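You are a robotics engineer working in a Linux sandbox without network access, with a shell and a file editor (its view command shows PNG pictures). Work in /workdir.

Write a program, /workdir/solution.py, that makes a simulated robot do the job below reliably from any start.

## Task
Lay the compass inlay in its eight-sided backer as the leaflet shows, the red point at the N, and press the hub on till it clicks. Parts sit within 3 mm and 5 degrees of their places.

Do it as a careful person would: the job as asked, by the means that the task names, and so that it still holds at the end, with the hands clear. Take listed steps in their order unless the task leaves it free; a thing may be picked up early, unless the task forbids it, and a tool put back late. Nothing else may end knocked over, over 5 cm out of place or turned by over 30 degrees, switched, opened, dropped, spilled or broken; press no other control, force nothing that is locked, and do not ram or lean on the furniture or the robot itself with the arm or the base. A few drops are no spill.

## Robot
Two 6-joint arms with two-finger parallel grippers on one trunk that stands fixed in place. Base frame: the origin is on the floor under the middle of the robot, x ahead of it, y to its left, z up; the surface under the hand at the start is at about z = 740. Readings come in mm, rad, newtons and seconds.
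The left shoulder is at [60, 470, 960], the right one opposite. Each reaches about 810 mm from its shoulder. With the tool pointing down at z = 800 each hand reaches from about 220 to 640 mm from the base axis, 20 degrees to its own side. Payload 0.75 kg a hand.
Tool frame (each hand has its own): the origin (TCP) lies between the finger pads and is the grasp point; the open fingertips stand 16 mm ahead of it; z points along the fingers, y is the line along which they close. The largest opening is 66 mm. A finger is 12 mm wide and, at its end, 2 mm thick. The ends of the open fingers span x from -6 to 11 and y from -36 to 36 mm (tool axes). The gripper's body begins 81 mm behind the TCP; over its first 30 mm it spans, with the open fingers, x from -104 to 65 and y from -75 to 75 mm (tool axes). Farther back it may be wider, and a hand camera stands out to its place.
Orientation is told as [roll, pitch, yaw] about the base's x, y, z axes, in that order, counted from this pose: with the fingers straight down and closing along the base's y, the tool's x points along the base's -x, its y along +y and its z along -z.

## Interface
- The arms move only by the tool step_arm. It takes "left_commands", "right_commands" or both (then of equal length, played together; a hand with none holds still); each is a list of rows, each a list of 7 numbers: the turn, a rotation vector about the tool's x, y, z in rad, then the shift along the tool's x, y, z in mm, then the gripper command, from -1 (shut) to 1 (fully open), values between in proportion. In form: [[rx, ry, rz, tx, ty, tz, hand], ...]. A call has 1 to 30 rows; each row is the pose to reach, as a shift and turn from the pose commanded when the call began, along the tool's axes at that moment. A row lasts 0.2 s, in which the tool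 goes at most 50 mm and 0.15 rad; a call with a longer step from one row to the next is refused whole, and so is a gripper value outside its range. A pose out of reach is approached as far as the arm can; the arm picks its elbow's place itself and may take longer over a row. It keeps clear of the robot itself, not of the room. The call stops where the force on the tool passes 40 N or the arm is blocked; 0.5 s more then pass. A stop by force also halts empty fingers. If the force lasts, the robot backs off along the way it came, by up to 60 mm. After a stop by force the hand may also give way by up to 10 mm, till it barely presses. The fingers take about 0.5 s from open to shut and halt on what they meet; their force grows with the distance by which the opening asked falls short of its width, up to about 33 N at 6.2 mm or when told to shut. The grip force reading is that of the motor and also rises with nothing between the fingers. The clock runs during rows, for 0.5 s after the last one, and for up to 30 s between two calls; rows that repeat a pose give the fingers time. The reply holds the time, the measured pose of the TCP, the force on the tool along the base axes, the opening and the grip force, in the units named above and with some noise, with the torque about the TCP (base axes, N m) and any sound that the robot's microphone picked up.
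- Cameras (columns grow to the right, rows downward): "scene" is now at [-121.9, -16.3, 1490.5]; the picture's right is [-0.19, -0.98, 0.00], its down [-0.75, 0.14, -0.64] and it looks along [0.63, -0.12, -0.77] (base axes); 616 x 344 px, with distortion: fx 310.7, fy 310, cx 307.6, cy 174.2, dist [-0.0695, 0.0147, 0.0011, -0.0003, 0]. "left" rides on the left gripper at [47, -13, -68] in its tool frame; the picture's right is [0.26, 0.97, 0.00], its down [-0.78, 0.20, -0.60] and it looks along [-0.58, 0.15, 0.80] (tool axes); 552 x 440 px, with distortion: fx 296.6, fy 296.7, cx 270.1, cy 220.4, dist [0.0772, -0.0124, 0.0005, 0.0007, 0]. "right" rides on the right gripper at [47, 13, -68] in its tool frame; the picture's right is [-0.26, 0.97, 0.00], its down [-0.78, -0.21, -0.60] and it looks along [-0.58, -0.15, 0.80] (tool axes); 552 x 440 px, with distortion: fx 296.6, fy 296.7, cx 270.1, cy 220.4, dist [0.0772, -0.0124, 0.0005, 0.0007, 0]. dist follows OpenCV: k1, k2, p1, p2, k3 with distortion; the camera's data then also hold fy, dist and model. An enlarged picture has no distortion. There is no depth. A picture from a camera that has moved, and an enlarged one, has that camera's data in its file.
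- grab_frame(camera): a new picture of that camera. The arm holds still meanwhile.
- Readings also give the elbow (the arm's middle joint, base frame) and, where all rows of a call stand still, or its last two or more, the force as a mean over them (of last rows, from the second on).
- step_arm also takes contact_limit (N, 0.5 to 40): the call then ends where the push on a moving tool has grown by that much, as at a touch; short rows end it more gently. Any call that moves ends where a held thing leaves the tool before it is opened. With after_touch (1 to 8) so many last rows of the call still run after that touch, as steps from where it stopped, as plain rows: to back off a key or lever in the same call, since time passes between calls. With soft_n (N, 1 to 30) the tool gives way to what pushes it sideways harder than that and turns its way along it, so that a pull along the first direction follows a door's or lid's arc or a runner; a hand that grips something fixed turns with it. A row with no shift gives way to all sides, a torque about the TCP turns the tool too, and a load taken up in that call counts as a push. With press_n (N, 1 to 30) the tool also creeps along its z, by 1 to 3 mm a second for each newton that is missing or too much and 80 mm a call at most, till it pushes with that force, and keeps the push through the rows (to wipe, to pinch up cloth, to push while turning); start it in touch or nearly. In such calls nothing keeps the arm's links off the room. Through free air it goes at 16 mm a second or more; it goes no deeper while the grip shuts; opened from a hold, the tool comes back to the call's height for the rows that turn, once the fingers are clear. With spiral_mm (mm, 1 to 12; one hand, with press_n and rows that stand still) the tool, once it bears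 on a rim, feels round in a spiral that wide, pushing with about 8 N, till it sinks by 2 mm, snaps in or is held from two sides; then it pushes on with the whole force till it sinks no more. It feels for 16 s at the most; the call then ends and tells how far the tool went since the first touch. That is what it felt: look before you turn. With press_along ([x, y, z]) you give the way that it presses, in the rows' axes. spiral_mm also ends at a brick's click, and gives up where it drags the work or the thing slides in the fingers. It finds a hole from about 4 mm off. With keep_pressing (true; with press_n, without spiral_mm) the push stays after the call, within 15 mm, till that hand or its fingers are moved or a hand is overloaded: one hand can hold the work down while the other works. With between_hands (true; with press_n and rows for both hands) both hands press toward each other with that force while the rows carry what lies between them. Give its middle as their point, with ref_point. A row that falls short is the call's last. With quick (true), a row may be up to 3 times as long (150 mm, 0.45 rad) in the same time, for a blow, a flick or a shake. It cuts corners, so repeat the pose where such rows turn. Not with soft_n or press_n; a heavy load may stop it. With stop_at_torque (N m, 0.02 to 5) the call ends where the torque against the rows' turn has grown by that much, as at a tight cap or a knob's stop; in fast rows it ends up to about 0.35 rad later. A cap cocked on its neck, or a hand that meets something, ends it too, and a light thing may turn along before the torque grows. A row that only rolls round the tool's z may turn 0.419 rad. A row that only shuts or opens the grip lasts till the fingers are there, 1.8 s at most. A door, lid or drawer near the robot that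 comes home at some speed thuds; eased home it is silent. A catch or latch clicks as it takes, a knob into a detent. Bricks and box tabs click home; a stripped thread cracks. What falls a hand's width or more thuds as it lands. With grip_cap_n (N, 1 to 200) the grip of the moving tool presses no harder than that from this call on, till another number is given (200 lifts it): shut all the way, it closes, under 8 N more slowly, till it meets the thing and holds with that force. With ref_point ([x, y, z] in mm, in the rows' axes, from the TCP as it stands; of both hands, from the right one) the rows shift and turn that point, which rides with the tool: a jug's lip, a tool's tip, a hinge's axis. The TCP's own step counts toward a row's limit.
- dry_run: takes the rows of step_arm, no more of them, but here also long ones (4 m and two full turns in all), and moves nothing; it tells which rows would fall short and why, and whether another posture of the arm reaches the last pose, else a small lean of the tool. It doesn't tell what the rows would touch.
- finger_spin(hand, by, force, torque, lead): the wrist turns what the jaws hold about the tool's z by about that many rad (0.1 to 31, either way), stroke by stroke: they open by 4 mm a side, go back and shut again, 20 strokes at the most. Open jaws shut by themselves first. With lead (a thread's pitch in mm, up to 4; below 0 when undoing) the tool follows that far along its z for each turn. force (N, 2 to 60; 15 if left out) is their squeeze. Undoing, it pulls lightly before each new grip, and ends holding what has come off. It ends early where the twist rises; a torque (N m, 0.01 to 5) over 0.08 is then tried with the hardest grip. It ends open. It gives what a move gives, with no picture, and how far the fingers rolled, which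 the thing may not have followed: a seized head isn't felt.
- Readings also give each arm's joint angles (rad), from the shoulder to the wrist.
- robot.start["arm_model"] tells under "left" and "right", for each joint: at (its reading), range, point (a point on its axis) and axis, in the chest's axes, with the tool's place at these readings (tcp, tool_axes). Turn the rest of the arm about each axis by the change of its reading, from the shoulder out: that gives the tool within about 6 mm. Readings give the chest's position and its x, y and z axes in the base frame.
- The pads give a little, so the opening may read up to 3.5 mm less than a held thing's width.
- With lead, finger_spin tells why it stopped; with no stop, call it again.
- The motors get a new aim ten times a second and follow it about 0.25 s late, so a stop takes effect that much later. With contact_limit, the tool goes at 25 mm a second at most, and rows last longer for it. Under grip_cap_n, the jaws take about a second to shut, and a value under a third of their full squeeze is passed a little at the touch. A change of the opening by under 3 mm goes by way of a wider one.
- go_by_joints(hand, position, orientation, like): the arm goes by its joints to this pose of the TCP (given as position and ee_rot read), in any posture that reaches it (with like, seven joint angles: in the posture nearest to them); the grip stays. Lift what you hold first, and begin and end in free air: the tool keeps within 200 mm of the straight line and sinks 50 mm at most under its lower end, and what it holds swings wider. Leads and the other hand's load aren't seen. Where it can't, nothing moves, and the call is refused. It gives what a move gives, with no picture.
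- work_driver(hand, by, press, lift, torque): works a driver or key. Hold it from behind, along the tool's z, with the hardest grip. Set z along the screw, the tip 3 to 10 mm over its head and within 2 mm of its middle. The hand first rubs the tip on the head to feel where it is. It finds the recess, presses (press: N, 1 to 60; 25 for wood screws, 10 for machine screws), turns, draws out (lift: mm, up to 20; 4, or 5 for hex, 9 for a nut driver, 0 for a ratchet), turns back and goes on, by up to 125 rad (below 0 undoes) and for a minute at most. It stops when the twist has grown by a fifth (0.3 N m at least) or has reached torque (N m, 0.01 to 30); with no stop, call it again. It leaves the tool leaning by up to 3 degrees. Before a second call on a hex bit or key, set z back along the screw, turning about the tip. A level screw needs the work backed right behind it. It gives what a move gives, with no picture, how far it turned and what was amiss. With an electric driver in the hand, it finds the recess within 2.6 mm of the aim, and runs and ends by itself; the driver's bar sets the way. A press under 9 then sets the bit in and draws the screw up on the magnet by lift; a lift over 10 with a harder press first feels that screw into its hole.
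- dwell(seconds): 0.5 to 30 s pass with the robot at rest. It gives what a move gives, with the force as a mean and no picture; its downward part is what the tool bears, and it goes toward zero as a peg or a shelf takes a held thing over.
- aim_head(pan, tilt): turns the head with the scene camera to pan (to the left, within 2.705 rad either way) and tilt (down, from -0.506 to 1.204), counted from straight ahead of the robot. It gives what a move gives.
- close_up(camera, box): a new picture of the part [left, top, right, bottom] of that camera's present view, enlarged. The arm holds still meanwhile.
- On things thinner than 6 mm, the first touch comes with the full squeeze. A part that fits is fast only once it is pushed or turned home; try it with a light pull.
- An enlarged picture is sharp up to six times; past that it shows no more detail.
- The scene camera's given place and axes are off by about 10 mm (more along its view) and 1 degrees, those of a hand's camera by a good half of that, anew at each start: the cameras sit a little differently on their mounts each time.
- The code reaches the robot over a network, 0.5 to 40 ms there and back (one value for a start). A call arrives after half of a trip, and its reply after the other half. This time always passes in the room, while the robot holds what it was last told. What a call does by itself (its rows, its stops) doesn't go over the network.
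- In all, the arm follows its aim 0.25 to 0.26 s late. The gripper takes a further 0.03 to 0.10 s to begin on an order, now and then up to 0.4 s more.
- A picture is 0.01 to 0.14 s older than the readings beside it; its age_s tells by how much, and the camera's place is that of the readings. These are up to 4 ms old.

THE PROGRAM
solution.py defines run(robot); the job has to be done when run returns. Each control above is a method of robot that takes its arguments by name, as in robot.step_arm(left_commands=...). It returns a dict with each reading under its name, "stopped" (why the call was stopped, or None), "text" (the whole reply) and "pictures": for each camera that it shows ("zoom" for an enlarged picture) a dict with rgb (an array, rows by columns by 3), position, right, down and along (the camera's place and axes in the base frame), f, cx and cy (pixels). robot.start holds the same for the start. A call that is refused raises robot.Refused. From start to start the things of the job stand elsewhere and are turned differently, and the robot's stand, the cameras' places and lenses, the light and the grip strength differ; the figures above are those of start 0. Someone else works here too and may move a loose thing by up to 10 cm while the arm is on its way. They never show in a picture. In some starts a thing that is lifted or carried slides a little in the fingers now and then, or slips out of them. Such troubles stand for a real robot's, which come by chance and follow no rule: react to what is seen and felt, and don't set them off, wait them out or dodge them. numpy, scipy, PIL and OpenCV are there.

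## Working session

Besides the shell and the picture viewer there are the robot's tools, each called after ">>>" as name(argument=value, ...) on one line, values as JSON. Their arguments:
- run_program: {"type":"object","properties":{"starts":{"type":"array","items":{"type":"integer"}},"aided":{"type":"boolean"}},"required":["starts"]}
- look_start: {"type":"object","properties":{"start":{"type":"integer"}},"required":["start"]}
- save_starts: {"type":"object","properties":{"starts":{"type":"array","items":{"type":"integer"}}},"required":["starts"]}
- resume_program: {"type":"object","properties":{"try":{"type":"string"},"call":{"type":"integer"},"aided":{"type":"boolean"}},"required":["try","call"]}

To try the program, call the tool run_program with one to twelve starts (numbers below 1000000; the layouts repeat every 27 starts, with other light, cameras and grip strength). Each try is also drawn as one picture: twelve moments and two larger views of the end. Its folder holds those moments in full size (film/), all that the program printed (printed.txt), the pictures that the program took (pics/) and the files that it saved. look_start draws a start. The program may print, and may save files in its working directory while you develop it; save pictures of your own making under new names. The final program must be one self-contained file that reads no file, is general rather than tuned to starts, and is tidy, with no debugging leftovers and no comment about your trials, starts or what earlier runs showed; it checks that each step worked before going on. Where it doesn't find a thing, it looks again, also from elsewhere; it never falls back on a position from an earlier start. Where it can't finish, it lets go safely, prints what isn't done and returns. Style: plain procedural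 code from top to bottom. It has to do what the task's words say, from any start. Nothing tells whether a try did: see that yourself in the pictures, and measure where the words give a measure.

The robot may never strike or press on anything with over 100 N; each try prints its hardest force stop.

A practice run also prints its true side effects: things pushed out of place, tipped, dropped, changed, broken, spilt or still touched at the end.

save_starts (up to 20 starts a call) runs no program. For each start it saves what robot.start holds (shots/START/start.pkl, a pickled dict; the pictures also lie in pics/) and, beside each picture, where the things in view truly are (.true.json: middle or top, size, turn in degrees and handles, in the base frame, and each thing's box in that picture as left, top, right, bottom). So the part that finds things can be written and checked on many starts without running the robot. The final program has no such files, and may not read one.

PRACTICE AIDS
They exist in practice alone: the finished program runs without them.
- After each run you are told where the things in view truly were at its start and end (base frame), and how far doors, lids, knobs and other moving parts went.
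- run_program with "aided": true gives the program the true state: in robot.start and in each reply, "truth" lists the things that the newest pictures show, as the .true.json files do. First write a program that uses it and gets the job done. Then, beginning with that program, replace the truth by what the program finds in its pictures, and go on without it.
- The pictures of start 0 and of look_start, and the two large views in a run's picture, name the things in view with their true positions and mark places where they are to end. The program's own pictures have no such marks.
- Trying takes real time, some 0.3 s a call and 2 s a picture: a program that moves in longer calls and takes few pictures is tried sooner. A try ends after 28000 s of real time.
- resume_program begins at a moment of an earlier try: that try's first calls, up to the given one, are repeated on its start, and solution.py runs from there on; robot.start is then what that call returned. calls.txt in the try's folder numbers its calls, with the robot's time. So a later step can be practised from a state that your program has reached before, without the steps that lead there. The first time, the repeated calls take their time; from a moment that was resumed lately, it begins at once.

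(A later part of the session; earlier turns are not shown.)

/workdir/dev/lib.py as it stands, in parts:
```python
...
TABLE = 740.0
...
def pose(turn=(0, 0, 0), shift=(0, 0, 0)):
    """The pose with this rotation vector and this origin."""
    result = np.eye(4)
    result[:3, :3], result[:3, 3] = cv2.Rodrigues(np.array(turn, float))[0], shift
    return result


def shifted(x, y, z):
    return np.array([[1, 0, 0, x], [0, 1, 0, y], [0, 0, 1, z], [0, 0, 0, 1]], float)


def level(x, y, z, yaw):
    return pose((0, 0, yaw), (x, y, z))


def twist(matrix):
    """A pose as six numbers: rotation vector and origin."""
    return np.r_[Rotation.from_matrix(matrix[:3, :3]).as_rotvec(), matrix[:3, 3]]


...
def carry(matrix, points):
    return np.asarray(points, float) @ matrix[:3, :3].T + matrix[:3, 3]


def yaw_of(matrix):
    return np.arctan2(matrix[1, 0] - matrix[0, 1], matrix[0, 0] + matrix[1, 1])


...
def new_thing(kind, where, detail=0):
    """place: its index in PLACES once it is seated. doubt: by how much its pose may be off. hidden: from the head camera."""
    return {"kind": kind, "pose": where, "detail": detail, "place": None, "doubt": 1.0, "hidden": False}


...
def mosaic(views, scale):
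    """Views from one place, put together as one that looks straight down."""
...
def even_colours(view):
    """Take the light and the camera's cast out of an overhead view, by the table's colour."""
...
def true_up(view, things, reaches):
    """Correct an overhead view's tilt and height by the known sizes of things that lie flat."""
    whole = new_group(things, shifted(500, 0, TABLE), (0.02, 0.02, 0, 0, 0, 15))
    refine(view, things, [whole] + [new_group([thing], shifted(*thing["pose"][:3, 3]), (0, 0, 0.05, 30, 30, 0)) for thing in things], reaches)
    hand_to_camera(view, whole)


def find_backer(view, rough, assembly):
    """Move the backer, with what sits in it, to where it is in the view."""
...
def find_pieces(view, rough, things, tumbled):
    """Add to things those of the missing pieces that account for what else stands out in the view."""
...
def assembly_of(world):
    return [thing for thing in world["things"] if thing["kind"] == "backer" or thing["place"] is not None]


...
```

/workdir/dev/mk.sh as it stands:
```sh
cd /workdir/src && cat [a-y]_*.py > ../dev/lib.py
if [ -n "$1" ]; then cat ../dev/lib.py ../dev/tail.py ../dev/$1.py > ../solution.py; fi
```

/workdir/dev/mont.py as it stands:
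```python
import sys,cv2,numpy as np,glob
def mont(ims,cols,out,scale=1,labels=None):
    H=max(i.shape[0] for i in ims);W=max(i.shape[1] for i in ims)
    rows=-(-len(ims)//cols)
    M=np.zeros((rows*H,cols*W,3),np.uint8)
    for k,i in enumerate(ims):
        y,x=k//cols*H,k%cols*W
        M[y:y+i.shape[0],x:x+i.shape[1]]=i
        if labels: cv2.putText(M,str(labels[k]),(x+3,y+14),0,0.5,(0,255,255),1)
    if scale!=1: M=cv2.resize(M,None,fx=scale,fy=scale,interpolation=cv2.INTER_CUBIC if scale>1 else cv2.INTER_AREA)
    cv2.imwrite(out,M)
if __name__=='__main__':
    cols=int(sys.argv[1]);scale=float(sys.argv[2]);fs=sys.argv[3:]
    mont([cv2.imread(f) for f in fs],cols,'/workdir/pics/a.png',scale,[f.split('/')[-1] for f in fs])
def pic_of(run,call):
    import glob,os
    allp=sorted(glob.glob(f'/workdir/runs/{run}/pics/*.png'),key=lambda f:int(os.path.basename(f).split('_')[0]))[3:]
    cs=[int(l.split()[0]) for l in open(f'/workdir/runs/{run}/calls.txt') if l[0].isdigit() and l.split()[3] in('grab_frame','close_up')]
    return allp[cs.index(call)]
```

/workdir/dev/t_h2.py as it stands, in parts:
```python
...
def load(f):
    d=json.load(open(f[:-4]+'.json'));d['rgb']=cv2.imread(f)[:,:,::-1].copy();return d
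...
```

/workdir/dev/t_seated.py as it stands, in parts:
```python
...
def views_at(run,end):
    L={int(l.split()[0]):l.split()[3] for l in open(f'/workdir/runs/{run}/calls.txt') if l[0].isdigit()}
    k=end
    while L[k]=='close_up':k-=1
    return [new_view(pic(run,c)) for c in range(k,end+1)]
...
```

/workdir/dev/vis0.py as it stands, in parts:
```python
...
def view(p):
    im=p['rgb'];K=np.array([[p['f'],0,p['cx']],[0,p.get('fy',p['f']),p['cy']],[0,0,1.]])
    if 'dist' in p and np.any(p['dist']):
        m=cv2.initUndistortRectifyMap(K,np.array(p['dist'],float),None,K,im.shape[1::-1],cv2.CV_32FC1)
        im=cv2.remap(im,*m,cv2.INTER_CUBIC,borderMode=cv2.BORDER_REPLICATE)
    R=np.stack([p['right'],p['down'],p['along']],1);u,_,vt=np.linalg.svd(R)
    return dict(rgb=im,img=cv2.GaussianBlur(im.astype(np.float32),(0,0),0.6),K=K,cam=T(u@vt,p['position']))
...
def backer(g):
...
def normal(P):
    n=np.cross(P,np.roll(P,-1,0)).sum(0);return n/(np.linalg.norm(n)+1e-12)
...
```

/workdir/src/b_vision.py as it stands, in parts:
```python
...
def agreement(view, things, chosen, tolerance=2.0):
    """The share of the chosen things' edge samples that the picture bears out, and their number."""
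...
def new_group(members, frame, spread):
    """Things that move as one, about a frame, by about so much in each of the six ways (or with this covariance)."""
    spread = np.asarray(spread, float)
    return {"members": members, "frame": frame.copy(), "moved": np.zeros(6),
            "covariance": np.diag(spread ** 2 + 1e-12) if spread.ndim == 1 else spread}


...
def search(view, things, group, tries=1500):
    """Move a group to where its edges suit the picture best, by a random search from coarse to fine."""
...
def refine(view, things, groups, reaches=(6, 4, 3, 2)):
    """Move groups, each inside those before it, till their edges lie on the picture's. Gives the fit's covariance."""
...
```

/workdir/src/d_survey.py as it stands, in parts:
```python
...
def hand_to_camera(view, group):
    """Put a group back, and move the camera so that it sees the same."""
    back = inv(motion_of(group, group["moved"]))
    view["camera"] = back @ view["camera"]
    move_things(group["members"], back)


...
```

View /workdir/pics/a.png

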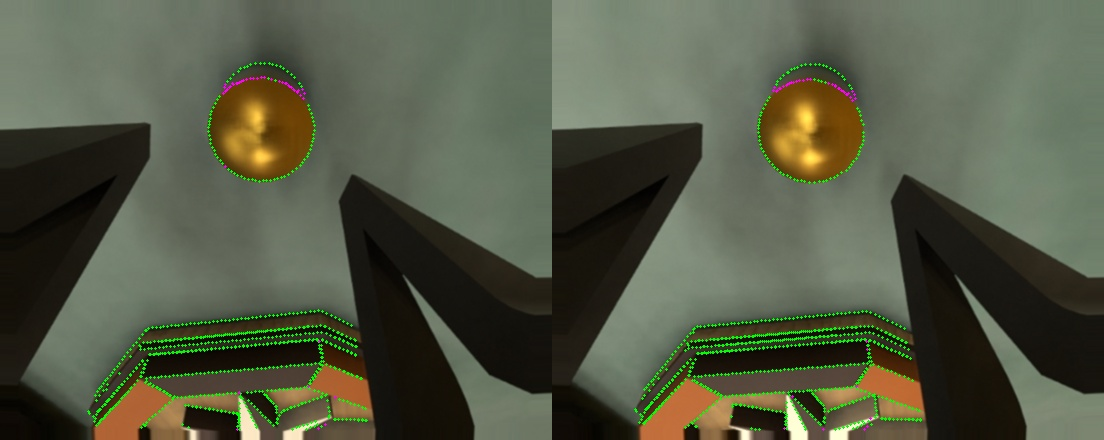

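```bash
cd /workdir; cat > dev/t_hub4.py <<'E'
from t_seated import *
cases=pickle.load(open('dev/hubcases.pkl','rb'));out=[]
for run,c,v,P in cases:
    r=[]
    for old in(True,False):
        h=new_thing('hub',shifted(3,-2,0)@P)
        if old:h['plain']=False
        g=new_group([h],P,(0.01,0.01,0,4,4,2));search(v,[h],g);refine(v,[h],[g]);a=agreement(v,[h],[h]);r+=[a[0],a[1],norm((h['pose']-P)[:2,3])]
    out.append(r)
    if min(r[0],r[3])<0.82:print(run,c,np.array(r))
print(np.min(out,0),np.mean(out,0),np.max(out,0))
E
python3 dev/t_hub4.py; cat src/d_survey.py
```

```text
032_start13 573 [  0.79 168.     0.12   1.   135.     0.13]
038_start31 601 [  0.64 169.     0.08   0.99 143.     0.1 ]
[  0.64 156.     0.02   0.97 123.     0.07] [  0.89 167.3    0.05   0.99 137.18   0.34] [  0.97 194.     0.12   1.   158.     0.56]
# ---------------------------------------------------------------- the survey of the table
AREA = ((150.0, 860.0), (-660.0, 660.0))     # x and y that the head camera looks over


def overhead(position, scale):
    """An empty view from this place straight down onto the area, with scale mm to a pixel."""
    (near, far), (right, left) = AREA
    focal, size = (position[2] - TABLE) / scale, (int((far - near) / scale), int((left - right) / scale))
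    lens = np.array([[focal, 0, (left - position[1]) / scale], [0, focal, (far - position[0]) / scale], [0, 0, 1]])
    return {"image": np.zeros(size + (3,), np.float32), "lens": lens, "blind": np.ones(size, bool),
            "camera": level(*position, np.pi / 2) @ DOWN}


def mosaic(views, scale):
    """Views from one place, put together as one that looks straight down."""
    whole = overhead(views[0]["camera"][:3, 3], scale)
    for view in views:
        mapping = whole["lens"] @ whole["camera"][:3, :3].T @ view["camera"][:3, :3] @ inv(view["lens"])
        inner = np.pad(np.uint8(~view["blind"][2:-2, 2:-2]), 2)
        covered = cv2.warpPerspective(inner, mapping, whole["blind"].shape[::-1], flags=cv2.INTER_NEAREST) > 0
        whole["image"][covered] = cv2.warpPerspective(view["image"], mapping, covered.shape[::-1], flags=cv2.INTER_CUBIC)[covered]
        whole["blind"] &= ~covered
    return whole


def cropped(view, middle, radius):
    """The part of a view about a point."""
    low = np.clip(np.round(project(view, middle) - radius), 0, np.array(view["blind"].shape[::-1]) - 2 * radius).astype(int)
    part = np.s_[low[1]:low[1] + 2 * radius, low[0]:low[0] + 2 * radius]
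    return dict(view, image=view["image"][part], blind=view["blind"][part], lens=view["lens"] - np.outer([*low, 0], [0, 0, 1]))


def ground(view, at, z):
    """The point at this height that shows at a pixel."""
    ray = view["camera"][:3, :3] @ inv(view["lens"]) @ (*at, 1)
    return view["camera"][:3, 3] + ray * (z - view["camera"][2, 3]) / ray[2]


def greenish(image):
    """Where a picture with evened colours shows the table, in light or in shade."""
    red, green, blue = cv2.split(cv2.GaussianBlur(image, (0, 0), 1))
    return (green - np.maximum(red, blue) > 0.06 * green) & (green > 50) & (green < 200)


def even_colours(view):
    """Take the light and the camera's cast out of an overhead view, by the table's colour."""
    image, size = view["image"], (len(view["blind"]) // 5,) * 2
    some = image[~view["blind"]][::7]
    greenness = some[:, 1] / (some[:, 0] + 1)
    image *= GREEN / np.median(some[greenness >= np.median(greenness)], axis=0)
    for _ in range(2):
        table = cv2.erode(np.float32(greenish(image)), np.ones((5, 5)))[..., None]
        colour, share = (cv2.blur(cv2.blur(source, size), size) for source in (image * table, table))
        image *= GREEN * (share[..., None] + 0.01) / (colour + 0.01 * GREEN)
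    return view


def contrast(image):
    """Colours as they stand out from the table's, with shade counting for little."""
    root = np.sqrt(np.maximum(image, 0)) - np.sqrt(GREEN)
    return np.float32(root - 0.6 * root.mean(-1, keepdims=True))


def oddness(view, things):
    """For each pixel, by how much it differs from what these things would show."""
    labels, colours, _ = paint(view, things)
    return ((contrast(view["image"]) - cv2.GaussianBlur(contrast(colours)[labels], (0, 0), 0.8)) ** 2).sum(2) * ~view["blind"]


def best_match(view, odd, parts, middle, roam, turns):
    """Shift and turn things about a point, to where they explain most of what is odd in the view: (gain, motion)."""
    radius = 92 if parts[0]["kind"] == "backer" else 42
    window, patch = cropped(view, middle, radius + roam), cropped(view, middle, radius)
    seen = contrast(window["image"]) * ~window["blind"][..., None]
    seen = np.dstack([2 * seen, cropped(dict(view, image=odd), middle, radius + roam)["image"] - (seen ** 2).sum(2)])
    best = (-np.inf, np.eye(4))
    for angle in np.linspace(0, 2 * np.pi, turns, endpoint=False):
        motion = level(*middle, angle) @ shifted(*-middle)
        labels, colours, _ = paint(patch, [dict(part, pose=motion @ part["pose"]) for part in parts])
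        model = cv2.GaussianBlur(np.dstack([contrast(colours)[labels], np.float32(labels > 0)]), (0, 0), 0.8)
        gains = cv2.matchTemplate(seen, model, cv2.TM_CCORR) - (model[..., :3] ** 2).sum()
        if gains.max() > best[0]:
            corner = np.array(np.unravel_index(gains.argmax(), gains.shape)[::-1])
            best = (gains.max(), shifted(*(ground(window, project(patch, middle) + corner, middle[2]) - middle)) @ motion)
    return best


def settle(view, things, members, spread):
    """Fit things that move as one to a view."""
    group = new_group(members, shifted(*corners_of(members[0]).mean(0)), spread)
    search(view, things, group, 400)
    refine(view, things, [group], (4, 3, 2))


def hand_to_camera(view, group):
    """Put a group back, and move the camera so that it sees the same."""
    back = inv(motion_of(group, group["moved"]))
    view["camera"] = back @ view["camera"]
    move_things(group["members"], back)


def true_up(view, things, reaches):
    """Correct an overhead view's tilt and height by the known sizes of things that lie flat."""
    whole = new_group(things, shifted(500, 0, TABLE), (0.02, 0.02, 0, 0, 0, 15))
    refine(view, things, [whole] + [new_group([thing], shifted(*thing["pose"][:3, 3]), (0, 0, 0.05, 30, 30, 0)) for thing in things], reaches)
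    hand_to_camera(view, whole)


def find_backer(view, rough, assembly):
    """Move the backer, with what sits in it, to where it is in the view."""
    warm = np.uint8(~greenish(rough["image"]) & (rough["image"][..., 0] > 1.25 * rough["image"][..., 2]))
    outlines = cv2.findContours(cv2.morphologyEx(warm, cv2.MORPH_CLOSE, np.ones((7, 7))), cv2.RETR_EXTERNAL, cv2.CHAIN_APPROX_SIMPLE)[0]
    depth = cv2.distanceTransform(np.pad(cv2.drawContours(warm, outlines, -1, 1, -1), 1), cv2.DIST_L2, 5)[1:-1, 1:-1]
    middle = ground(rough, np.unravel_index(depth.argmax(), depth.shape)[::-1], TABLE + PLATE)
    move_things(assembly, shifted(*(middle - assembly[0]["pose"][:3, 3])[:2], 0))
    move_things(assembly, best_match(rough, oddness(rough, []), assembly, middle, 25, 72)[1])
    settle(view, assembly, assembly, (0, 0, 0.04, 5, 5, 0))


def cells(points):
    """The rows and columns of points in the maps of the table, which have a cell for each mm."""
    index = np.clip(np.round(np.asarray(points)[:, :2] - [AREA[0][0], AREA[1][0]]), 0, np.ptp(AREA, axis=1) - 1).astype(int)
    return index[:, 0], index[:, 1]


def empty_map():
    return np.zeros(np.ptp(AREA, axis=1).astype(int), np.float32)


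def cover(grid, points, value):
    """Fill what lies between these points in a map."""
    return cv2.fillConvexPoly(grid, cv2.convexHull(np.int32(np.c_[cells(points)][:, ::-1])), float(value))


def height_map(things, margin=0.5):
    """How high these things stand over the table, each grown by a margin."""
    heights = empty_map()
    for corners in sorted((corners_of(thing) for thing in things), key=lambda points: points[:, 2].max()):
        cover(heights, np.vstack([corners + step for step in raised(polygon(margin), 0)]), corners[:, 2].max() - TABLE)
    return heights


def come_to_rest(view, heights, piece):
    """Slide a piece along the view's line of sight, to where it lies on what is under it."""
    points = carry(piece["pose"], edge_points(piece["kind"]))
    ray = view["camera"][:3, 3] - points.mean(0)
    for rise in TABLE - points[:, 2].min() + np.arange(0, 45):
        moved = points + rise * ray / ray[2]
        if np.mean(moved[:, 2] - TABLE < heights[cells(moved)] - 4) < 0.01:
            break
    piece["pose"] = shifted(*(rise * ray / ray[2])) @ piece["pose"]
    if tilt_of(base_of(piece)) < 0.09 and moved[:, 2].min() < TABLE + 0.5:
        piece["pose"] = flattened(piece)


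def identify(view, rough, things, at, kinds, tumbled):
    """The piece of one of these kinds that shows about a pixel of the rough view, or None. Unless tumbled, it lies upright."""
    heights = cv2.erode(height_map(things), np.ones((5, 5)))
    support = heights[cells([ground(rough, at, TABLE + PLATE + HEIGHT)])][0] * tumbled
    middle, odd, guesses = ground(rough, at, TABLE + support + HEIGHT / 2), oddness(rough, things), []
    for kind in kinds:
        for stance in stances(kind)[:None if tumbled else 1]:
            start = new_thing(kind, shifted(*middle[:2], TABLE + support) @ stance)
            gain, motion = best_match(rough, odd, [start], middle, 24, 1 if kind == "hub" and stance[2, 2] > 0.9 else 36)
            guesses.append((gain, new_thing(kind, motion @ start["pose"])))
    guesses = sorted(guesses, key=lambda guess: -guess[0])[:6]
    pieces = [piece for gain, piece in guesses if gain > max(300, 0.6 * guesses[0][0])]
    pieces += [new_thing(piece["kind"], piece["pose"] @ level(0, 0, 0, np.pi)) for piece in pieces if piece["kind"] in BORDERS and stance_of(piece) == 0]
    near, fits = cropped(view, middle, 130), []
    for piece in pieces:
        settle(near, things + [piece], [piece], (0, 0, 0.06, 3, 3, 0))
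        for tipped in range(1 + tumbled):
            if tipped:
                piece = dict(piece)
                settle(near, things + [piece], [piece], (0.2, 0.2, 0.1, 4, 4, 0))
            if tumbled:
                come_to_rest(view, heights, piece)
            share, count = agreement(near, things + [piece], [piece])
            if share > (0.7 if tumbled else 0.8) and count > 25:
                fits.append((oddness(near, things + [piece]).sum() + 1500 * (1 - share) + 200 * tipped, piece))
    best = min(fits, key=lambda fit: fit[0], default=(np.inf, None))
    return best[1] if best[0] < oddness(near, things).sum() else None


def shown(view, things, margin):
    """Where in a view the things show, and so many pixels around them."""
    return cv2.dilate(np.uint8(paint(view, things)[0] > 0), np.ones((2 * margin + 1,) * 2)) > 0


def missing_from(things):
    kinds = [kind for kind, _, _ in PLACES]
    for thing in things[1:]:
        kinds.remove(thing["kind"])
    return kinds


def find_pieces(view, rough, things, tumbled):
    """Add to things those of the missing pieces that account for what else stands out in the view."""
    table = cv2.morphologyEx(np.uint8(greenish(rough["image"])), cv2.MORPH_OPEN, np.ones((3, 3)))
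    surface = cv2.morphologyEx(table, cv2.MORPH_OPEN, np.ones((15, 15))) | shown(rough, things[:1], 0)
    untried = cv2.fillConvexPoly(np.zeros_like(table), cv2.convexHull(cv2.findNonZero(surface)), 1) & ~rough["blind"]
    alone = cv2.blur(np.float32(table | shown(rough, things, 3)), (41, 41))
    for _ in range(12 if tumbled else 60):
        odd = cv2.blur(oddness(rough, things), (3, 3)) > 2 if tumbled else False
        depth = cv2.distanceTransform(np.uint8(untried & np.where(shown(rough, things, 2), odd, 1 - table)), cv2.DIST_L2, 3)
        promise = np.minimum(depth, 8) * (depth > 3.2) * alone ** 2
        wanted = missing_from(things)
        if promise.max() < 0.5 or not wanted:
            break
        at = np.unravel_index(promise.argmax(), depth.shape)[::-1]
        piece = identify(view, rough, things, at, sorted(set(wanted) | (set() if tumbled else twins(wanted))), tumbled)
        cv2.circle(untried, tuple(map(int, at)), 12, 0, -1)
        if piece is not None and piece["kind"] in wanted:
            things.append(piece)


def twins(kinds):
    """The kinds that differ from these by their colour alone."""
    return {other for kind in kinds if kind in PIECES for other in PIECES if PIECES[other][0] == PIECES[kind][0]}
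```

```bash
cd /workdir; cat dev/t_h3.py | head -30; cat src/h_job.py
```

```text
import sys,glob,time
sys.path.insert(0,'/workdir/dev')
from t_h2 import *
import lib_old
from multiprocessing import Pool
cv2.setNumThreads(1)
fits=[]
lib.note=lib_old.note=lambda *a:fits.append(max(a[1]))
cases=[]
for f in sorted(glob.glob('runs/02[24]_start*/log.txt')):
    run=f.split('/')[1];L=open(f).read().split('\n');ck=0;first=True
    for i,l in enumerate(L):
        if '== checkpoint' in l: ck=int(l.split()[3]);first=True
        if 'chg' in l and 'over' in L[i+1] and ck>0 and first:
            first=False;cases.append((run,int(l.split(']')[0][1:]),ck,float(l.split(' w ')[1].split()[0])))
def one(case):
    view,arm,things,g=setup(*case);out=[];rng=np.random.default_rng(case[1])
    slips=[np.eye(4),shifted(rng.uniform(-8,8),0,0),shifted(*FINGERTIP)@pose((0,rng.normal(0,0.05),0),(rng.uniform(-4,4),0,rng.normal(0,3)))@shifted(*-FINGERTIP)]
    for L in (lib_old,lib):
        for slip in slips:
            arm['grip']=slip@g;t0=time.time();L.fit_held(view,arm,things);t=twist(inv(g)@arm['grip'])
            out.append(np.r_[np.degrees(t[:3]),t[3:],fits[-1],time.time()-t0])
    return PLACES[case[2]][0],case,np.array(out)
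if __name__=='__main__':
    sel=[c for i,c in enumerate(cases) if PLACES[c[2]][0] in('short',) or i%3==0]
    R=Pool(2).map(one,sel);pickle.dump(R,open('/tmp/R.pkl','wb'))
    for kind in ('long','short','brown','orange'):
        A=np.array([o for kk,c,o in R if kk==kind]);print(kind,len(A))
        for k in range(6):
            D=A[:,k,:6]-A[:,k//3*3,:6]*(k%3>0)
# ---------------------------------------------------------------- moving the backer
def choose_station(world):
    """Where the left hand reaches all of the backer from straight above: on the bare table, and best straight off a side."""
    backer, room = world["things"][0]["pose"], room_map(~world["bare"])
    rim, choices = raised(polygon(RIM), 0), []
    for x, y in itertools.product(np.arange(STAND + RIM + 48, 500, 4), np.arange(100, 300, 4)):
        way = np.array([x, y]) - backer[:2, 3]
        if 400 < np.hypot(x - SHOULDER[0], y - SHOULDER[1]) < 436 and room[cells(carry(level(x, y, 0, yaw_of(backer)), rim))].min() > 10:
            aslant = abs(wrap(8 * (np.arctan2(way[1], way[0]) - yaw_of(backer))) / 8)
            choices.append((norm(way) * (1 + 1.2 * aslant), x, y))
    if not choices:
        raise RuntimeError("there is no room for the backer within reach")
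    return np.array(min(choices)[1:])


def lower_to_rim(world, grasp, opening):
    """Bring the left hand down to this pose in the backer's frame, and give that pose."""
    arm, backer = world["arms"]["left"], world["things"][0]
    take_turn(world, arm)
    arm["opening"] = opening
    travel(arm, lifted(arm, backer["pose"] @ grasp, CLEAR + 10))
    if not sees(look(world, arm), backer):
        raise RuntimeError("the backer isn't where it was")
    target = backer["pose"] @ grasp
    glide(arm, shifted(0, 0, 25) @ target, target, pace=6)
    if norm(miss_of(arm, target)) > 4:
        raise RuntimeError("the fingers don't get down at the backer's rim")
    world["stale"] = True
    return target


def side_towards(backer, way, eighths):
    """Of these sides, the one that faces this way best, as a turn of the backer's frame."""
    return max((level(0, 0, 0, k * np.pi / 4) for k in eighths), key=lambda turn: (backer["pose"] @ turn)[:3, 0] @ way)


def draw_backer(world, goal):
    """Take the backer by its rim, at the empty side that faces the goal best, and draw it over the table."""
    arm, backer = world["arms"]["left"], world["things"][0]
    way = np.r_[goal - backer["pose"][:2, 3], 0]
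    side = side_towards(backer, way, [PLACES[place][1] for place in empty_places(world) if PLACES[place][0] in BORDERS])
    for lean in (0, 0.08, 0.16, 0.24, 0.32, 0.4):
        grasps = [side @ pose((0, lean, 0), ((CHANNEL[1] + RIM) / 2, 0, FLOOR + 0.5 - 4 * lean)) @ level(0, 0, 0, turn) @ DOWN @ shifted(*-FINGERTIP)
                  for turn in (np.pi / 2, -np.pi / 2)]
        grasp = min(grasps, key=lambda tool: abs(joints_to(arm, backer["pose"] @ tool)[5]))
        if reaches(arm, backer["pose"] @ grasp, shifted(0, 0, CLEAR) @ backer["pose"] @ grasp):
            break
    target = lower_to_rim(world, grasp, 26)
    set_fingers(arm, 0)
    glide(arm, *[shifted(*(way * share + 16 * unit(way) - (0, 0, 6))) @ target for share in (0.1, 1)], pace=7)
    moved = -miss_of(arm, target) * (1, 1, 0)
    note("drawn", arm["width"], miss_of(arm, target), way)
    move_things(assembly_of(world), shifted(*moved))
    glide(arm, shifted(*moved + (0, 0, 3)) @ target, pace=4)
    note("force")
    set_fingers(arm, 24)
    lift_clear(arm)


def push_way(backer, way):
    """This way, or if it slants too much from all sides of the backer, a first leg that makes up for the slant."""
    ahead, across = (backer["pose"] @ side_towards(backer, way, range(8)))[:3, :2].T
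    aside = way @ across
    return abs(aside) * ahead + aside * across if abs(aside) > 0.15 * (way @ ahead) + 18 else way


def push_backer(world):
    """Push the backer with two fingertips towards where it stood, at the side that faces away from there."""
    arm, backer = world["arms"]["left"], world["things"][0]
    way = push_way(backer, np.r_[world["home"] - (12, 0) - backer["pose"][:2, 3], 0])
    side = side_towards(backer, way, range(8))
    ahead, across = (backer["pose"] @ side)[:3, :2].T
    slant = ahead + np.clip((way @ across) / (way @ ahead), -0.15, 0.15) * across
    world["pushes"] += 1
    target = lower_to_rim(world, side @ pose((0, -0.07, 0), (-RIM - 14, 0, 5)) @ DOWN @ shifted(*-FINGERTIP), 66)
    path = [joints_to(arm, shifted(*slant * length) @ target) for length in np.arange(0, way @ ahead + 20, 1.5)]
    for first in range(0, len(path), 12):
        if margin_of(path[first:first + 12][-1]) < -0.09 or miss_of(arm, target)[2] < -8:
            break
        follow(arm, path[first:first + 12], press_n=5)   # or the soft arm would dip, and wedge the backer against the table
        note("force")
    moved = -miss_of(arm, target) * (1, 1, 0) - 5 * ahead
    note("pushed", miss_of(arm, target), way)
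    move_things(assembly_of(world), shifted(*moved))
    follow(arm, straight_path(arm, [shifted(*moved - 6 * ahead + (0, 0, 3)) @ target], 5))
    lift_clear(arm)


def bring_backer(world):
    """Take the next step to get the backer within reach: clear its way, survey the way, draw it along."""
    backer, goal = world["things"][0]["pose"], choose_station(world)
    rims = np.vstack([carry(level(*at, 0, yaw_of(backer)), raised(polygon(RIM), 0)) for at in (backer[:2, 3], goal)])
    room = room_map(cover(empty_map(), rims, 1) > 0)
    world["way"] = room < 14
    blocking = [piece for piece in loose_in(world) if room[cells(carry(piece["pose"], edge_points(piece["kind"])))].min() < 12
                and unit(piece["pose"][:2, 3] - backer[:2, 3]) @ unit(goal - backer[:2, 3]) > -0.35]
    if blocking:
        move_aside(world, max(blocking, key=lambda piece: norm(piece["pose"][:2, 3] - goal)))
    elif not all(arm["parked"] for arm in world["arms"].values()):
        survey(world)
    else:
        draw_backer(world, goal)
        world["way"][:] = False


# ---------------------------------------------------------------- laying the pieces
def empty_places(world):
    return [place for place in range(len(PLACES)) if place not in [thing["place"] for thing in world["things"]]]


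def seat_piece(world, place):
    """Set the held piece into its place."""
    arm, kind = world["arms"]["left"], PLACES[place][0]
    entry = entry_poses(kind)
    travel(arm, seat_of(world, place) @ shifted(0, 0, 4) @ entry[0] @ inv(arm["grip"]))
    for aside in (0, 0, 1.8, -1.8, 3.5, -3.5):
        view = look(world, arm)
        if not view["holds"] or not sees(view, world["things"][0]):
            raise RuntimeError(f"the {kind} piece doesn't show over its place")
        path = [seat_of(world, place) @ step @ inv(arm["grip"]) @ shifted(aside, 0, 0) for step in entry]
        glide(arm, *path[:2], pace=5)
        note("over", arm, world, place)
        glide(arm, *path[2:], pace=2)
        note("in", arm, world, place)
        if (inv(seat_of(world, place)) @ tool_of(arm) @ arm["grip"])[2, 3] < (5.5 if kind == "hub" else 1.3):
            return
        glide(arm, path[0])
    raise RuntimeError(f"the {kind} piece doesn't go in")


def note(*args):
    pass


def press_hub(world, place):
    """Press the held hub down, harder step by step, till it clicks."""
    arm = world["arms"]["left"]
    home = seat_of(world, place) @ inv(arm["grip"])
    for depth in (4, 7, 10, 14):
        if not clicked(world):
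            glide(arm, shifted(0, 0, -depth) @ home, pace=2)
            note("in", arm, world, place)
    if not clicked(world):
        raise RuntimeError("the hub doesn't click")


def check_seat(world, piece, place):
    """Look from the side whether a piece is down in its place; note it as seated if so, else where it lies."""
    arm, border = world["arms"]["left"], piece["kind"] in BORDERS
    piece.update(pose=seat_of(world, place), place=place, detail=PLATE - FLOOR)
    world["things"][0]["doubt"], arm["opening"] = 2.0, 66.0
    sides = [piece["pose"] @ level(0, 0, 62, turn + (not border) * np.pi / 2) @ shifted(-26, 0, 0) @ DOWN @ shifted(*-FINGERTIP) for turn in (0, np.pi)]
    travel(arm, max(sides, key=lambda tool: min(margin_of(joints_to(arm, tool)), 0.1) - 0.01 * abs(joints_to(arm, tool) - arm["joints"]).max()))
    view = look(world, arm)
    seat = piece["pose"] = seat_of(world, place)
    group = new_group([piece], seat, (0.05, 0.05, 0, 0 if border else 1, border, 3))
    refine(view, world["things"], [group], (9, 6, 4, 3, 2))
    rise, share = (corners_of(piece) - carry(seat, shape_of(piece)["starts"]))[:, 2], agreement(view, world["things"], [piece])
    note("check", rise.max(), rise.min(), group["moved"][3:5], share)
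    if clicked(world) if piece["kind"] == "hub" else share[0] > FITS and rise.max() < 2.4:
        piece["pose"] = seat
        return True
    piece.update(place=None, detail=0)
    return False


def lay(world, place):
    """Seat the held piece, let go and make sure of it."""
    arm = world["arms"]["left"]
    piece = arm["held"]
    seat_piece(world, place)
    if piece["kind"] == "hub":
        press_hub(world, place)
    let_go(arm, 6.5)
    lift_clear(arm, CLEAR + 10)
    if not check_seat(world, piece, place):
        raise RuntimeError(f"the {piece['kind']} piece doesn't sit in its place")
    world["stale"] |= place >= len(PLACES) - 2


def fill_place(world, place):
    """Lay a piece in this place, or else bring one to where the left hand can take it there."""
    kind, grasps = PLACES[place][0], grasps_for(world, place)
    pieces = sorted((piece for piece in loose_in(world) if piece["kind"] == kind), key=lambda piece: norm(piece["pose"][:3, 3] - SHOULDER))
    if not pieces:
        world["lost"] = 0
        raise RuntimeError(f"no {kind} piece is found")
    for piece in pieces:
        way = seat_grasp(world, heights_round(world, piece), piece["pose"], grasps)
        if way:
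            pick_up(world, world["arms"]["left"], piece, *way)
            return lay(world, place)
    return move_aside(world, pieces[world["troubles"] // 2 % len(pieces)], grasps)


# ---------------------------------------------------------------- the job
def calibrate(world, arm):
    """Find how the camera sits on the hand, and look at the kit from a few sides to learn the arm's errors."""
    robot, side, sign = world["robot"], arm["side"], SIDES[arm["side"]]
    arm["mount"] = true_mount(robot.start["pictures"][side], read_tool(robot.start, side), 66)
    take_turn(world, arm)
    for x, y, height, yaw, lean in ((440, 130, 170, -0.8, 0), (470, 130, 120, 0.6, 0), (520, 150, 100, -2.0, 0.2),
                                    (610, 260, 90, -0.4, 0.45), (450, 260, 90, 2.0, 0)):
        outward = unit(np.array([x, y]) - SHOULDER[:2]) * (1, sign)
        travel(arm, pose(lean * np.array([outward[1], -outward[0], 0]), (x, y * sign, TABLE + height)) @ level(0, 0, 0, yaw * sign) @ DOWN)
        look(world, arm)
    if len(arm["sightings"]) < 3:
        raise RuntimeError(f"the {side} hand's camera doesn't find the kit")


def next_step(world):
    """Do the next thing that there is to do; false once all is done."""
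    backer, places = world["things"][0], empty_places(world)
    unready = [arm for arm in world["arms"].values() if len(arm["sightings"]) < 3]
    strays = [piece for piece in loose_in(world) if stance_of(piece) or not lies_flat(piece) or piece["hidden"]]
    if world["stale"]:
        survey(world)
    elif unready:
        calibrate(world, unready[-1])
    elif len(missing_from(world["things"])) > world["lost"]:
        seek(world)
    elif strays:
        piece = max(strays, key=lambda piece: corners_of(piece)[:, 2].mean())
        move_aside(world, piece, grasps_for(world, places[0]) if piece["kind"] == PLACES[places[0]][0] else ())
    elif not all(grasps_for(world, place) for place in places):
        bring_backer(world)
    elif places:
        fill_place(world, places[0])
    elif norm(backer["pose"][:2, 3] - world["home"]) > 40 and world["pushes"] < 5:
        push_backer(world)
    else:
        return False
    return True


def make_safe(world):
    """After a trouble: rise, put down what a hand still holds, and leave the table to be surveyed anew."""
    world["stale"] = True
    for arm in world["arms"].values():
        if arm["parked"]:
            continue
        send(arm, [arm["aim"]] * 2)
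        if arm["held"] and arm["width"] < 4:
            arm["held"]["pose"] = tool_of(arm) @ arm["grip"]
            forget(world, arm["held"])
            arm["held"] = None
        if not arm["held"] and arm["opening"] == 0:
            set_fingers(arm, min(66, arm["width"] + 8))
        lift_clear(arm, CLEAR + 10)
        if arm["held"]:
            go_to(arm, tool_at(arm["side"], arm["joints"]))
            look(world, arm)
            put_down(world, arm)
        park(arm)


def run(robot):
    world = {"robot": robot, "things": [new_thing("backer", shifted(0, 0, TABLE))], "way": empty_map() > 0, "last seen": {},
             "head": None, "room": None, "stale": True, "troubles": 0, "lost": 0, "pushes": 0}
    world["arms"] = {side: new_arm(world, side) for side in SIDES}
    fewest, steps, safe = len(PLACES), 0, True
    while world["troubles"] < 14:
        try:
            if not safe:
                make_safe(world)
                safe = True
            if world["troubles"] >= 10 or steps > 70:
                break
            if not next_step(world):
                print("The inlay is laid and the hub has clicked on; the backer stands",
                      round(norm(world["things"][0]["pose"][:2, 3] - world["home"])), "mm from where it stood.")
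                return
        except (RuntimeError, ValueError, cv2.error, robot.Refused) as trouble:
            print("Trouble:", str(trouble).split(";")[0])
            note("TROUBLE " + repr(trouble))
            world["troubles"], safe = world["troubles"] + 1, False
        steps += 1
        if len(empty_places(world)) < fewest:
            fewest, steps, world["troubles"] = len(empty_places(world)), 0, 0
    print("Not done:", ", ".join(PLACES[place][0] for place in empty_places(world)) or "putting the backer back")
```

```bash
cd /workdir; cat > dev/t_cal.py <<'E'
from t_seated import *
from multiprocessing import Pool
cv2.setNumThreads(1)
def one(run):
    ends=sorted(int(os.path.basename(f)[:4]) for f in glob.glob(f'runs/{run}/dbg/*_s.jpg'))
    n,w=pickle.load(open(f'runs/{run}/ck/17.pkl','rb'))
    # first survey, again
    views=views_at(run,ends[0]);view,rough=(even_colours(mosaic(views,s)) for s in(1.,2.));given=view['camera'];B=[new_thing('backer',shifted(0,0,TABLE))]
    view['camera']=rough['camera']=w['head']@given;find_backer(view,rough,B);a0=agreement(view,B,B)[0];P0=B[0]['pose'][:2,3]
    g=new_group(B,B[0]['pose'],(0.03,0.03,0.02,5,5,20));refine(view,B,[g],(6,4,3,2,2));s=f"{run} head {np.degrees(twist(w['head'])[:2])} {(w['head']@given-given)[2,3]:.0f} first {P0.round()} {a0:.2f} -> {agreement(view,B,B)[0]:.2f} {(g['moved']*(57,57,57,1,1,1))[[0,1,5]].round(1)}"
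    e=ends[-1] if run!='038_start67' else 661
    views=views_at(run,e);view,rough=(even_colours(mosaic(views,s)) for s in(1.,2.));view['camera']=rough['camera']=w['head']@view['camera'];A=assembly_of(w)
    find_backer(view,rough,A);a1=agreement(view,A,A)[0],agreement(view,A,A[:1])[0]
    g=new_group(A,A[0]['pose'],(0.03,0.03,0.02,5,5,20));refine(view,A,[g],(6,4,3,2,2))
    return s+f" last {np.array(a1)} -> {agreement(view,A,A)[0]:.2f} {(g['moved']*(57,57,57,1,1,1))[[0,1,5]].round(1)}"
if __name__=='__main__':
    for s in Pool(2).map(one,sorted(os.path.basename(r) for r in glob.glob('runs/03[78]_start*') if os.path.isdir(r))):print(s)
E
nproc; time python3 dev/t_cal.py
```

```text
2
037_start28 head [ 0.47 -0.66] -24 first [536.  -1.] 0.97 -> 0.97 [0.  0.1 0.9] last [0.96 0.96] -> 0.96 [-0.2  0.2 -0.4]
037_start30 head [-0.73  0.46] 6 first [576. -45.] 0.97 -> 0.97 [0.  0.  0.4] last [0.97 0.98] -> 0.97 [-0.2  0.1 -1. ]
037_start32 head [-0.15 -0.94] -8 first [550. -40.] 0.97 -> 0.97 [-0.   0.1  0.7] last [0.97 0.98] -> 0.97 [-0.2  0.1 -0.8]
037_start33 head [-1.04  0.3 ] 24 first [547.  -0.] 0.53 -> 0.62 [ 0.8  1.5 -1.4] last [0.57 0.51] -> 0.97 [ -0.9   1.9 -10.3]
037_start34 head [0.16 0.26] -11 first [565. -11.] 0.95 -> 0.95 [-0.   0.1  0.8] last [0.96 0.97] -> 0.96 [-0.3  0.1 -0.7]
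037_start36 head [-0.13 -0.19] -13 first [550.  -1.] 0.95 -> 0.95 [-0.   0.1  0.4] last [0.96 0.96] -> 0.96 [-0.3  0.1 -0.9]
037_start40 head [0.4  0.76] -15 first [565. -97.] 0.96 -> 0.96 [-0.   0.1  0.7] last [0.96 0.97] -> 0.96 [-0.2  0.1 -1.1]
037_start44 head [ 0.25 -0.78] 3 first [575.   9.] 0.96 -> 0.96 [-0.   0.1  0.7] last [0.96 0.96] -> 0.96 [-0.2  0.1 -0.6]
038_start27 head [-0.21 -0.36] 20 first [572.  -5.] 0.97 -> 0.97 [0.  0.1 0.8] last [0.97 0.97] -> 0.97 [-0.3  0.  -1.2]
038_start29 head [0.52 0.85] 2 first [572.  -5.] 0.96 -> 0.96 [-0.   0.1  0.9] last [0.97 0.97] -> 0.97 [-0.2  0.  -1.1]
038_start31 head [-0.67  0.29] 8 first [572.   9.] 0.97 -> 0.97 [0.  0.1 0.6] last [0.96 0.98] -> 0.96 [-0.2  0.1 -1. ]
038_start35 head [-0.88  0.35] -2 first [568.  62.] 0.97 -> 0.97 [-0.   0.1  0.7] last [0.96 0.97] -> 0.96 [-0.2  0.  -0.8]
038_start38 head [-1.37  0.15] -4 first [575.  25.] 0.97 -> 0.97 [-0.   0.1  0.6] last [0.96 0.97] -> 0.96 [-0.2  0.1 -0.7]
038_start39 head [0.36 0.27] -6 first [604.  38.] 0.97 -> 0.98 [-0.   0.1  0.7] last [0.96 0.98] -> 0.97 [-0.2  0.1 -0.7]
038_start57 head [-0.56  0.44] 0 first [561. -37.] 0.97 -> 0.97 [0.  0.1 0.6] last [0.97 0.97] -> 0.97 [-0.3  0.  -1.4]
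038_start67 head [-1.05 -0.24] 14 first [545. -96.] 0.57 -> 0.96 [-0.6  1.1 -5.7] last [0.66 0.47] -> 0.97 [-0.9  1.1 -7.1]
real	0m28.066s
user	0m53.120s
sys	0m1.346s
```

```bash
cd /workdir; cat > dev/t_cal2.py <<'E'
from t_seated import *
from multiprocessing import Pool
import time
cv2.setNumThreads(1)
def old(view,rough,B):
    find_backer(view,rough,B);true_up(view,B,(8,6,4,3,2))
def new(view,rough,B):
    for k in range(5):
        find_backer(view,rough,B)
        group=new_group(B,shifted(*B[0]['pose'][:3,3]),(0.02,0.02,0.02,4,4,20))
        search(view,B,group)
        refine(view,B,[group],(8,6,4,3,2,2))
        a=agreement(view,B,B)[0]
        flat=level(*B[0]['pose'][:2,3],TABLE,yaw_of(B[0]['pose']))
        view['camera']=rough['camera']=flat@inv(B[0]['pose'])@view['camera'];B[0]['pose']=flat
        if a>0.85:break
    return k
def one(run):
    ends=sorted(int(os.path.basename(f)[:4]) for f in glob.glob(f'runs/{run}/dbg/*_s.jpg'))
    views=views_at(run,ends[0]);out=[];rng=np.random.default_rng(len(run)+int(run[9:]))
    for trial in range(3):
        c=views[0]['camera'][:3,3];E=shifted(*c)@pose(rng.normal(0,0.012,3),rng.normal(0,10,3))@shifted(*-c) if trial else np.eye(4)
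        vs=[dict(v,camera=E@v['camera']) for v in views]
        for f in(old,new):
            view,rough=(even_colours(mosaic(vs,s)) for s in(1.,2.));B=[new_thing('backer',shifted(0,0,TABLE))];t=time.time()
            k=f(view,rough,B);out.append('%.2f'%agreement(view,B,B)[0]+(f'({k})' if k else ''))
        out.append('|')
    return run+' '+' '.join(out)
if __name__=='__main__':
    for s in Pool(2).map(one,sorted(os.path.basename(r) for r in glob.glob('runs/03[78]_start*') if os.path.isdir(r))):print(s)
E
time python3 dev/t_cal2.py
```

```text
037_start28 0.97 0.97 | 0.97 0.97 | 0.97 0.97 |
037_start30 0.98 0.97 | 0.97 0.97 | 0.97 0.97 |
037_start32 0.97 0.97 | 0.97 0.97 | 0.97 0.97 |
037_start33 0.48 0.96 | 0.56 0.96 | 0.96 0.96 |
037_start34 0.95 0.95 | 0.95 0.95 | 0.95 0.95 |
037_start36 0.95 0.95 | 0.95 0.95 | 0.95 0.95 |
037_start40 0.63 0.96 | 0.80 0.96 | 0.96 0.96 |
037_start44 0.96 0.96 | 0.97 0.96 | 0.96 0.96 |
038_start27 0.97 0.97 | 0.97 0.97 | 0.97 0.97 |
038_start29 0.96 0.96 | 0.96 0.96 | 0.96 0.96 |
038_start31 0.97 0.97 | 0.97 0.97 | 0.97 0.97 |
038_start35 0.97 0.97 | 0.97 0.97 | 0.97 0.97 |
038_start38 0.97 0.97 | 0.97 0.97 | 0.97 0.97 |
038_start39 0.98 0.98 | 0.98 0.98 | 0.98 0.98 |
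038_start57 0.97 0.97 | 0.97 0.97 | 0.96 0.96 |
038_start67 0.96 0.96 | 0.53 0.96 | 0.60 0.96 |
real	1m22.209s
user	2m36.196s
sys	0m6.245s
```

```bash
cd /workdir; ls shots | tr '\n' ' '; python3 - <<'E'
import json,glob
f=glob.glob('shots/1/pics/*scene*.true.json')[0];d=json.load(open(f));print(str(d)[:600])
E
ls runs/038_start67; grep -i backer runs/038_start67/*.txt | grep -v "^runs/038_start67/log" | head -5 | cut -c1-300
```

```text
0 1 10 11 12 13 14 15 16 17 18 19 2 3 4 5 6 7 8 9 {'time_s': 0.0, 'things': [{'name': 'north point', 'centre': [568.0, 206.0, 751.0], 'size': [33.0, 92.0, 22.0], 'yaw': -93.0, 'tilt': 0, 'foot_top_z': [740.0, 762.0], 'box': [219, 171, 229, 192]}, {'name': 'long point', 'centre': [644.0, 281.0, 751.0], 'size': [33.0, 92.0, 22.0], 'yaw': -95.0, 'tilt': 0, 'foot_top_z': [740.0, 762.0], 'box': [203, 159, 211, 179]}, {'name': 'long point', 'centre': [624.0, 346.0, 751.0], 'size': [33.0, 92.0, 22.0], 'yaw': -87.0, 'tilt': 0, 'foot_top_z': [740.0, 762.0], 'box': [185, 171, 195, 186]}, {'name': 'long point', 'centre': [653.0, 457.0, 751.0], 'size': [
calls.txt
ck
dbg
film
film.png
log.txt
pics
printed.txt
solution.py
runs/038_start67/printed.txt:Trouble: the backer isn't found
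runs/038_start67/printed.txt:Trouble: the backer isn't found
runs/038_start67/printed.txt:Trouble: the backer isn't found
runs/038_start67/printed.txt:Trouble: the backer isn't found
runs/038_start67/printed.txt:Trouble: the backer isn't found
```

```bash
cd /workdir; python3 - <<'E'
import sys;sys.path.insert(0,'dev');from sub import *
sub('d_survey.py',('''def true_up(view, things, reaches):
    """Correct an overhead view's tilt and height by the known sizes of things that lie flat."""
    whole = new_group(things, shifted(500, 0, TABLE), (0.02, 0.02, 0, 0, 0, 15))
    refine(view, things, [whole] + [new_group([thing], shifted(*thing["pose"][:3, 3]), (0, 0, 0.05, 30, 30, 0)) for thing in things], reaches)
    hand_to_camera(view, whole)
''','''def true_up(view, things, reaches):
    """Correct an overhead view's tilt and height by the known sizes of things that lie flat."""
    whole = new_group(things, shifted(500, 0, TABLE), (0.02, 0.02, 0, 0, 0, 15))
    refine(view, things, [whole] + [new_group([thing], shifted(*thing["pose"][:3, 3]), (0, 0, 0.05, 30, 30, 0)) for thing in things], reaches)
    hand_to_camera(view, whole)


def level_by(view, backer):
    """Correct an overhead view's tilt and height roughly, so that the backer shows flat on the table and at its true size."""
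    group, eye = new_group([backer], backer["pose"], (0.02, 0.02, 0.02, 4, 4, 20)), view["camera"][:3, 3]
    search(view, [backer], group)
    refine(view, [backer], [group], (8, 6, 4, 3, 2, 2))
    motion = level(0, 0, TABLE, yaw_of(backer["pose"])) @ inv(backer["pose"])
    motion = shifted(*(eye - carry(motion, eye))[:2], 0) @ motion
    view["camera"], backer["pose"] = motion @ view["camera"], motion @ backer["pose"]
'''))
E
sh dev/mk.sh main0
cat > dev/t_cal3.py <<'E'
from t_seated import *
from multiprocessing import Pool
cv2.setNumThreads(1)
def one(run):
    s=int(run[9:])%27
    T=[t for f in glob.glob(f'shots/{s}/pics/*scene*.true.json') for t in json.load(open(f))['things'] if 'backer' in t['name']][0]['centre'][:2]
    ends=sorted(int(os.path.basename(f)[:4]) for f in glob.glob(f'runs/{run}/dbg/*_s.jpg'))
    views=views_at(run,ends[0]);out=[]
    for k in(0,1):
        view,rough=(even_colours(mosaic(views,s)) for s in(1.,2.));B=[new_thing('backer',shifted(0,0,TABLE))];find_backer(view,rough,B)
        level_by(view,B[0]) if k else true_up(view,B,(8,6,4,3,2))
        out+=[*(B[0]['pose'][:2,3]-T),agreement(view,B,B)[0]]
    return out
if __name__=='__main__':
    R=np.array(Pool(2).map(one,sorted(os.path.basename(r) for r in glob.glob('runs/03[278]_start*') if os.path.isdir(r))));print(R.round(2));print(np.sqrt((R**2).mean(0)))
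E
python3 dev/t_cal3.py
```

```text
multiprocessing.pool.RemoteTraceback: 
"""
Traceback (most recent call last):
  File "/workdir/dev/t_cal3.py", line 6, in one
    T=[t for f in glob.glob(f'shots/{s}/pics/*scene*.true.json') for t in json.load(open(f))['things'] if 'backer' in t['name']][0]['centre'][:2]
      ~~~~~~~~~~~~~~~~~~~~~~~~~~~~~~~~~~~~~~~~~~~~~~~~~~~~~~~~~~~~~~~~~~~~~~~~~~~~~~~~~~~~~~~~~~~~~~~~~~~~~~~~~~~~~~~~~~~~~~~~~~^^^
IndexError: list index out of range
"""

The above exception was the direct cause of the following exception:

Traceback (most recent call last):
  File "/workdir/dev/t_cal3.py", line 15, in <module>
    R=np.array(Pool(2).map(one,sorted(os.path.basename(r) for r in glob.glob('runs/03[278]_start*') if os.path.isdir(r))));print(R.round(2));print(np.sqrt((R**2).mean(0)))
               ~~~~~~~~~~~^^^^^^^^^^^^^^^^^^^^^^^^^^^^^^^^^^^^^^^^^^^^^^^^^^^^^^^^^^^^^^^^^^^^^^^^^^^^^^^^^^^^^^^^^^^^^^^
IndexError: list index out of range
```

```bash
cd /workdir; python3 - <<'E'
import json,glob
f=glob.glob('shots/1/pics/*scene*.true.json')[0];d=json.load(open(f));print([(t['name'],t.get('centre',t.get('top'))) for t in d['things'] if max(t['size'])>200])
E
```

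```text
[]
```

```bash
cd /workdir; python3 - <<'E'
import json,glob
f=glob.glob('shots/1/pics/*scene*.true.json')[0];d=json.load(open(f));print(d.keys());print([(t['name'],t.get('centre',t.get('top'))) for t in d['things']]);print({k:str(v)[:600] for k,v in d.items() if k!='things'})
E
```

```text
dict_keys(['time_s', 'things'])
[('north point', [568.0, 206.0, 751.0]), ('long point', [644.0, 281.0, 751.0]), ('long point', [624.0, 346.0, 751.0]), ('long point', [653.0, 457.0, 751.0]), ('short point', [428.0, 230.0, 751.0]), ('short point', [505.0, 346.0, 751.0]), ('short point', [329.0, 240.0, 751.0]), ('short point', [519.0, 438.0, 751.0]), ('brown border piece', [470.0, -223.0, 751.0]), ('orange border piece', [621.0, -240.0, 751.0]), ('brown border piece', [320.0, -125.0, 751.0]), ('orange border piece', [375.0, -411.0, 751.0]), ('brown border piece', [472.0, -279.0, 751.0]), ('orange border piece', [319.0, -262.0, 751.0]), ('brown border piece', [659.0, -374.0, 751.0]), ('orange border piece', [569.0, -445.0, 751.0])]
{'time_s': '0.0'}
```

```bash
cd /workdir; cat > dev/t_cal3.py <<'E'
from t_seated import *
from multiprocessing import Pool
cv2.setNumThreads(1)
def one(run):
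    s=int(run[9:])%27
    T=np.array([t['centre'][:2] for f in glob.glob(f'shots/{s}/pics/*scene*.true.json') for t in json.load(open(f))['things']])
    ends=sorted(int(os.path.basename(f)[:4]) for f in glob.glob(f'runs/{run}/dbg/*_s.jpg'))
    views=views_at(run,ends[0]);out=[]
    for k in(0,1):
        view,rough=(even_colours(mosaic(views,s)) for s in(1.,2.));B=[new_thing('backer',shifted(0,0,TABLE))];find_backer(view,rough,B);eye=view['camera'][:2,3]
        level_by(view,B[0]) if k else true_up(view,B,(8,6,4,3,2))
        rough['camera']=view['camera'];find_pieces(view,rough,B,False);true_up(view,B,(3,2,2))
        P=np.array([p['pose'][:2,3] for p in B[1:] if p['kind']!='hub']);D=np.array([p-T[norm(T-p,axis=1).argmin()] for p in P])
        out+=[*np.median(D,0),agreement(view,B,B[:1])[0],len(B)]
    return out
if __name__=='__main__':
    R=np.array(Pool(2).map(one,sorted(os.path.basename(r) for r in glob.glob('runs/03[78]_start*') if os.path.isdir(r))));print(R.round(2));print(np.sqrt((R**2).mean(0)))
E
time python3 dev/t_cal3.py
```

```text
[[-26.91  -1.79   0.98  18.   -17.37   4.25   0.98  18.  ]
 [ 13.36   4.99   0.97  18.     7.95  -4.72   0.97  18.  ]
 [-12.13   9.74   0.97  18.     1.25   7.78   0.97  18.  ]
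 [  2.07   2.13   0.58  17.    19.51  -2.34   0.96  18.  ]
 [  4.87 -10.97   0.95  18.     2.5   -8.86   0.95  18.  ]
 [-12.23  -1.57   0.95  18.    -9.12  -2.7    0.95  18.  ]
 [  2.51   2.42   0.96  18.    -6.79   7.93   0.96  18.  ]
 [ 12.5    8.61   0.96  18.    24.34  12.1    0.96  18.  ]
 [  9.21  -5.37   0.97  18.    15.46  -8.15   0.97  18.  ]
 [  9.53  -5.68   0.96  18.    -0.42   1.26   0.96  18.  ]
 [  8.85   8.46   0.97  18.     5.85  -0.44   0.97  18.  ]
 [  5.43  11.65   0.97  18.     1.81   0.26   0.97  18.  ]
 [ 11.64  24.5    0.97  18.    10.32   6.77   0.97  18.  ]
 [ -7.94 -11.78   0.98  18.   -10.56  -7.1    0.98  18.  ]
 [ -1.39  12.71   0.97  18.    -6.5    5.34   0.97  18.  ]
 [-11.89   2.84   0.59  18.     5.91  -2.59   0.95  18.  ]]
[11.22  9.71  0.93 17.94 11.31  6.13  0.96 18.  ]
real	3m49.712s
user	7m13.728s
sys	0m2.449s
```

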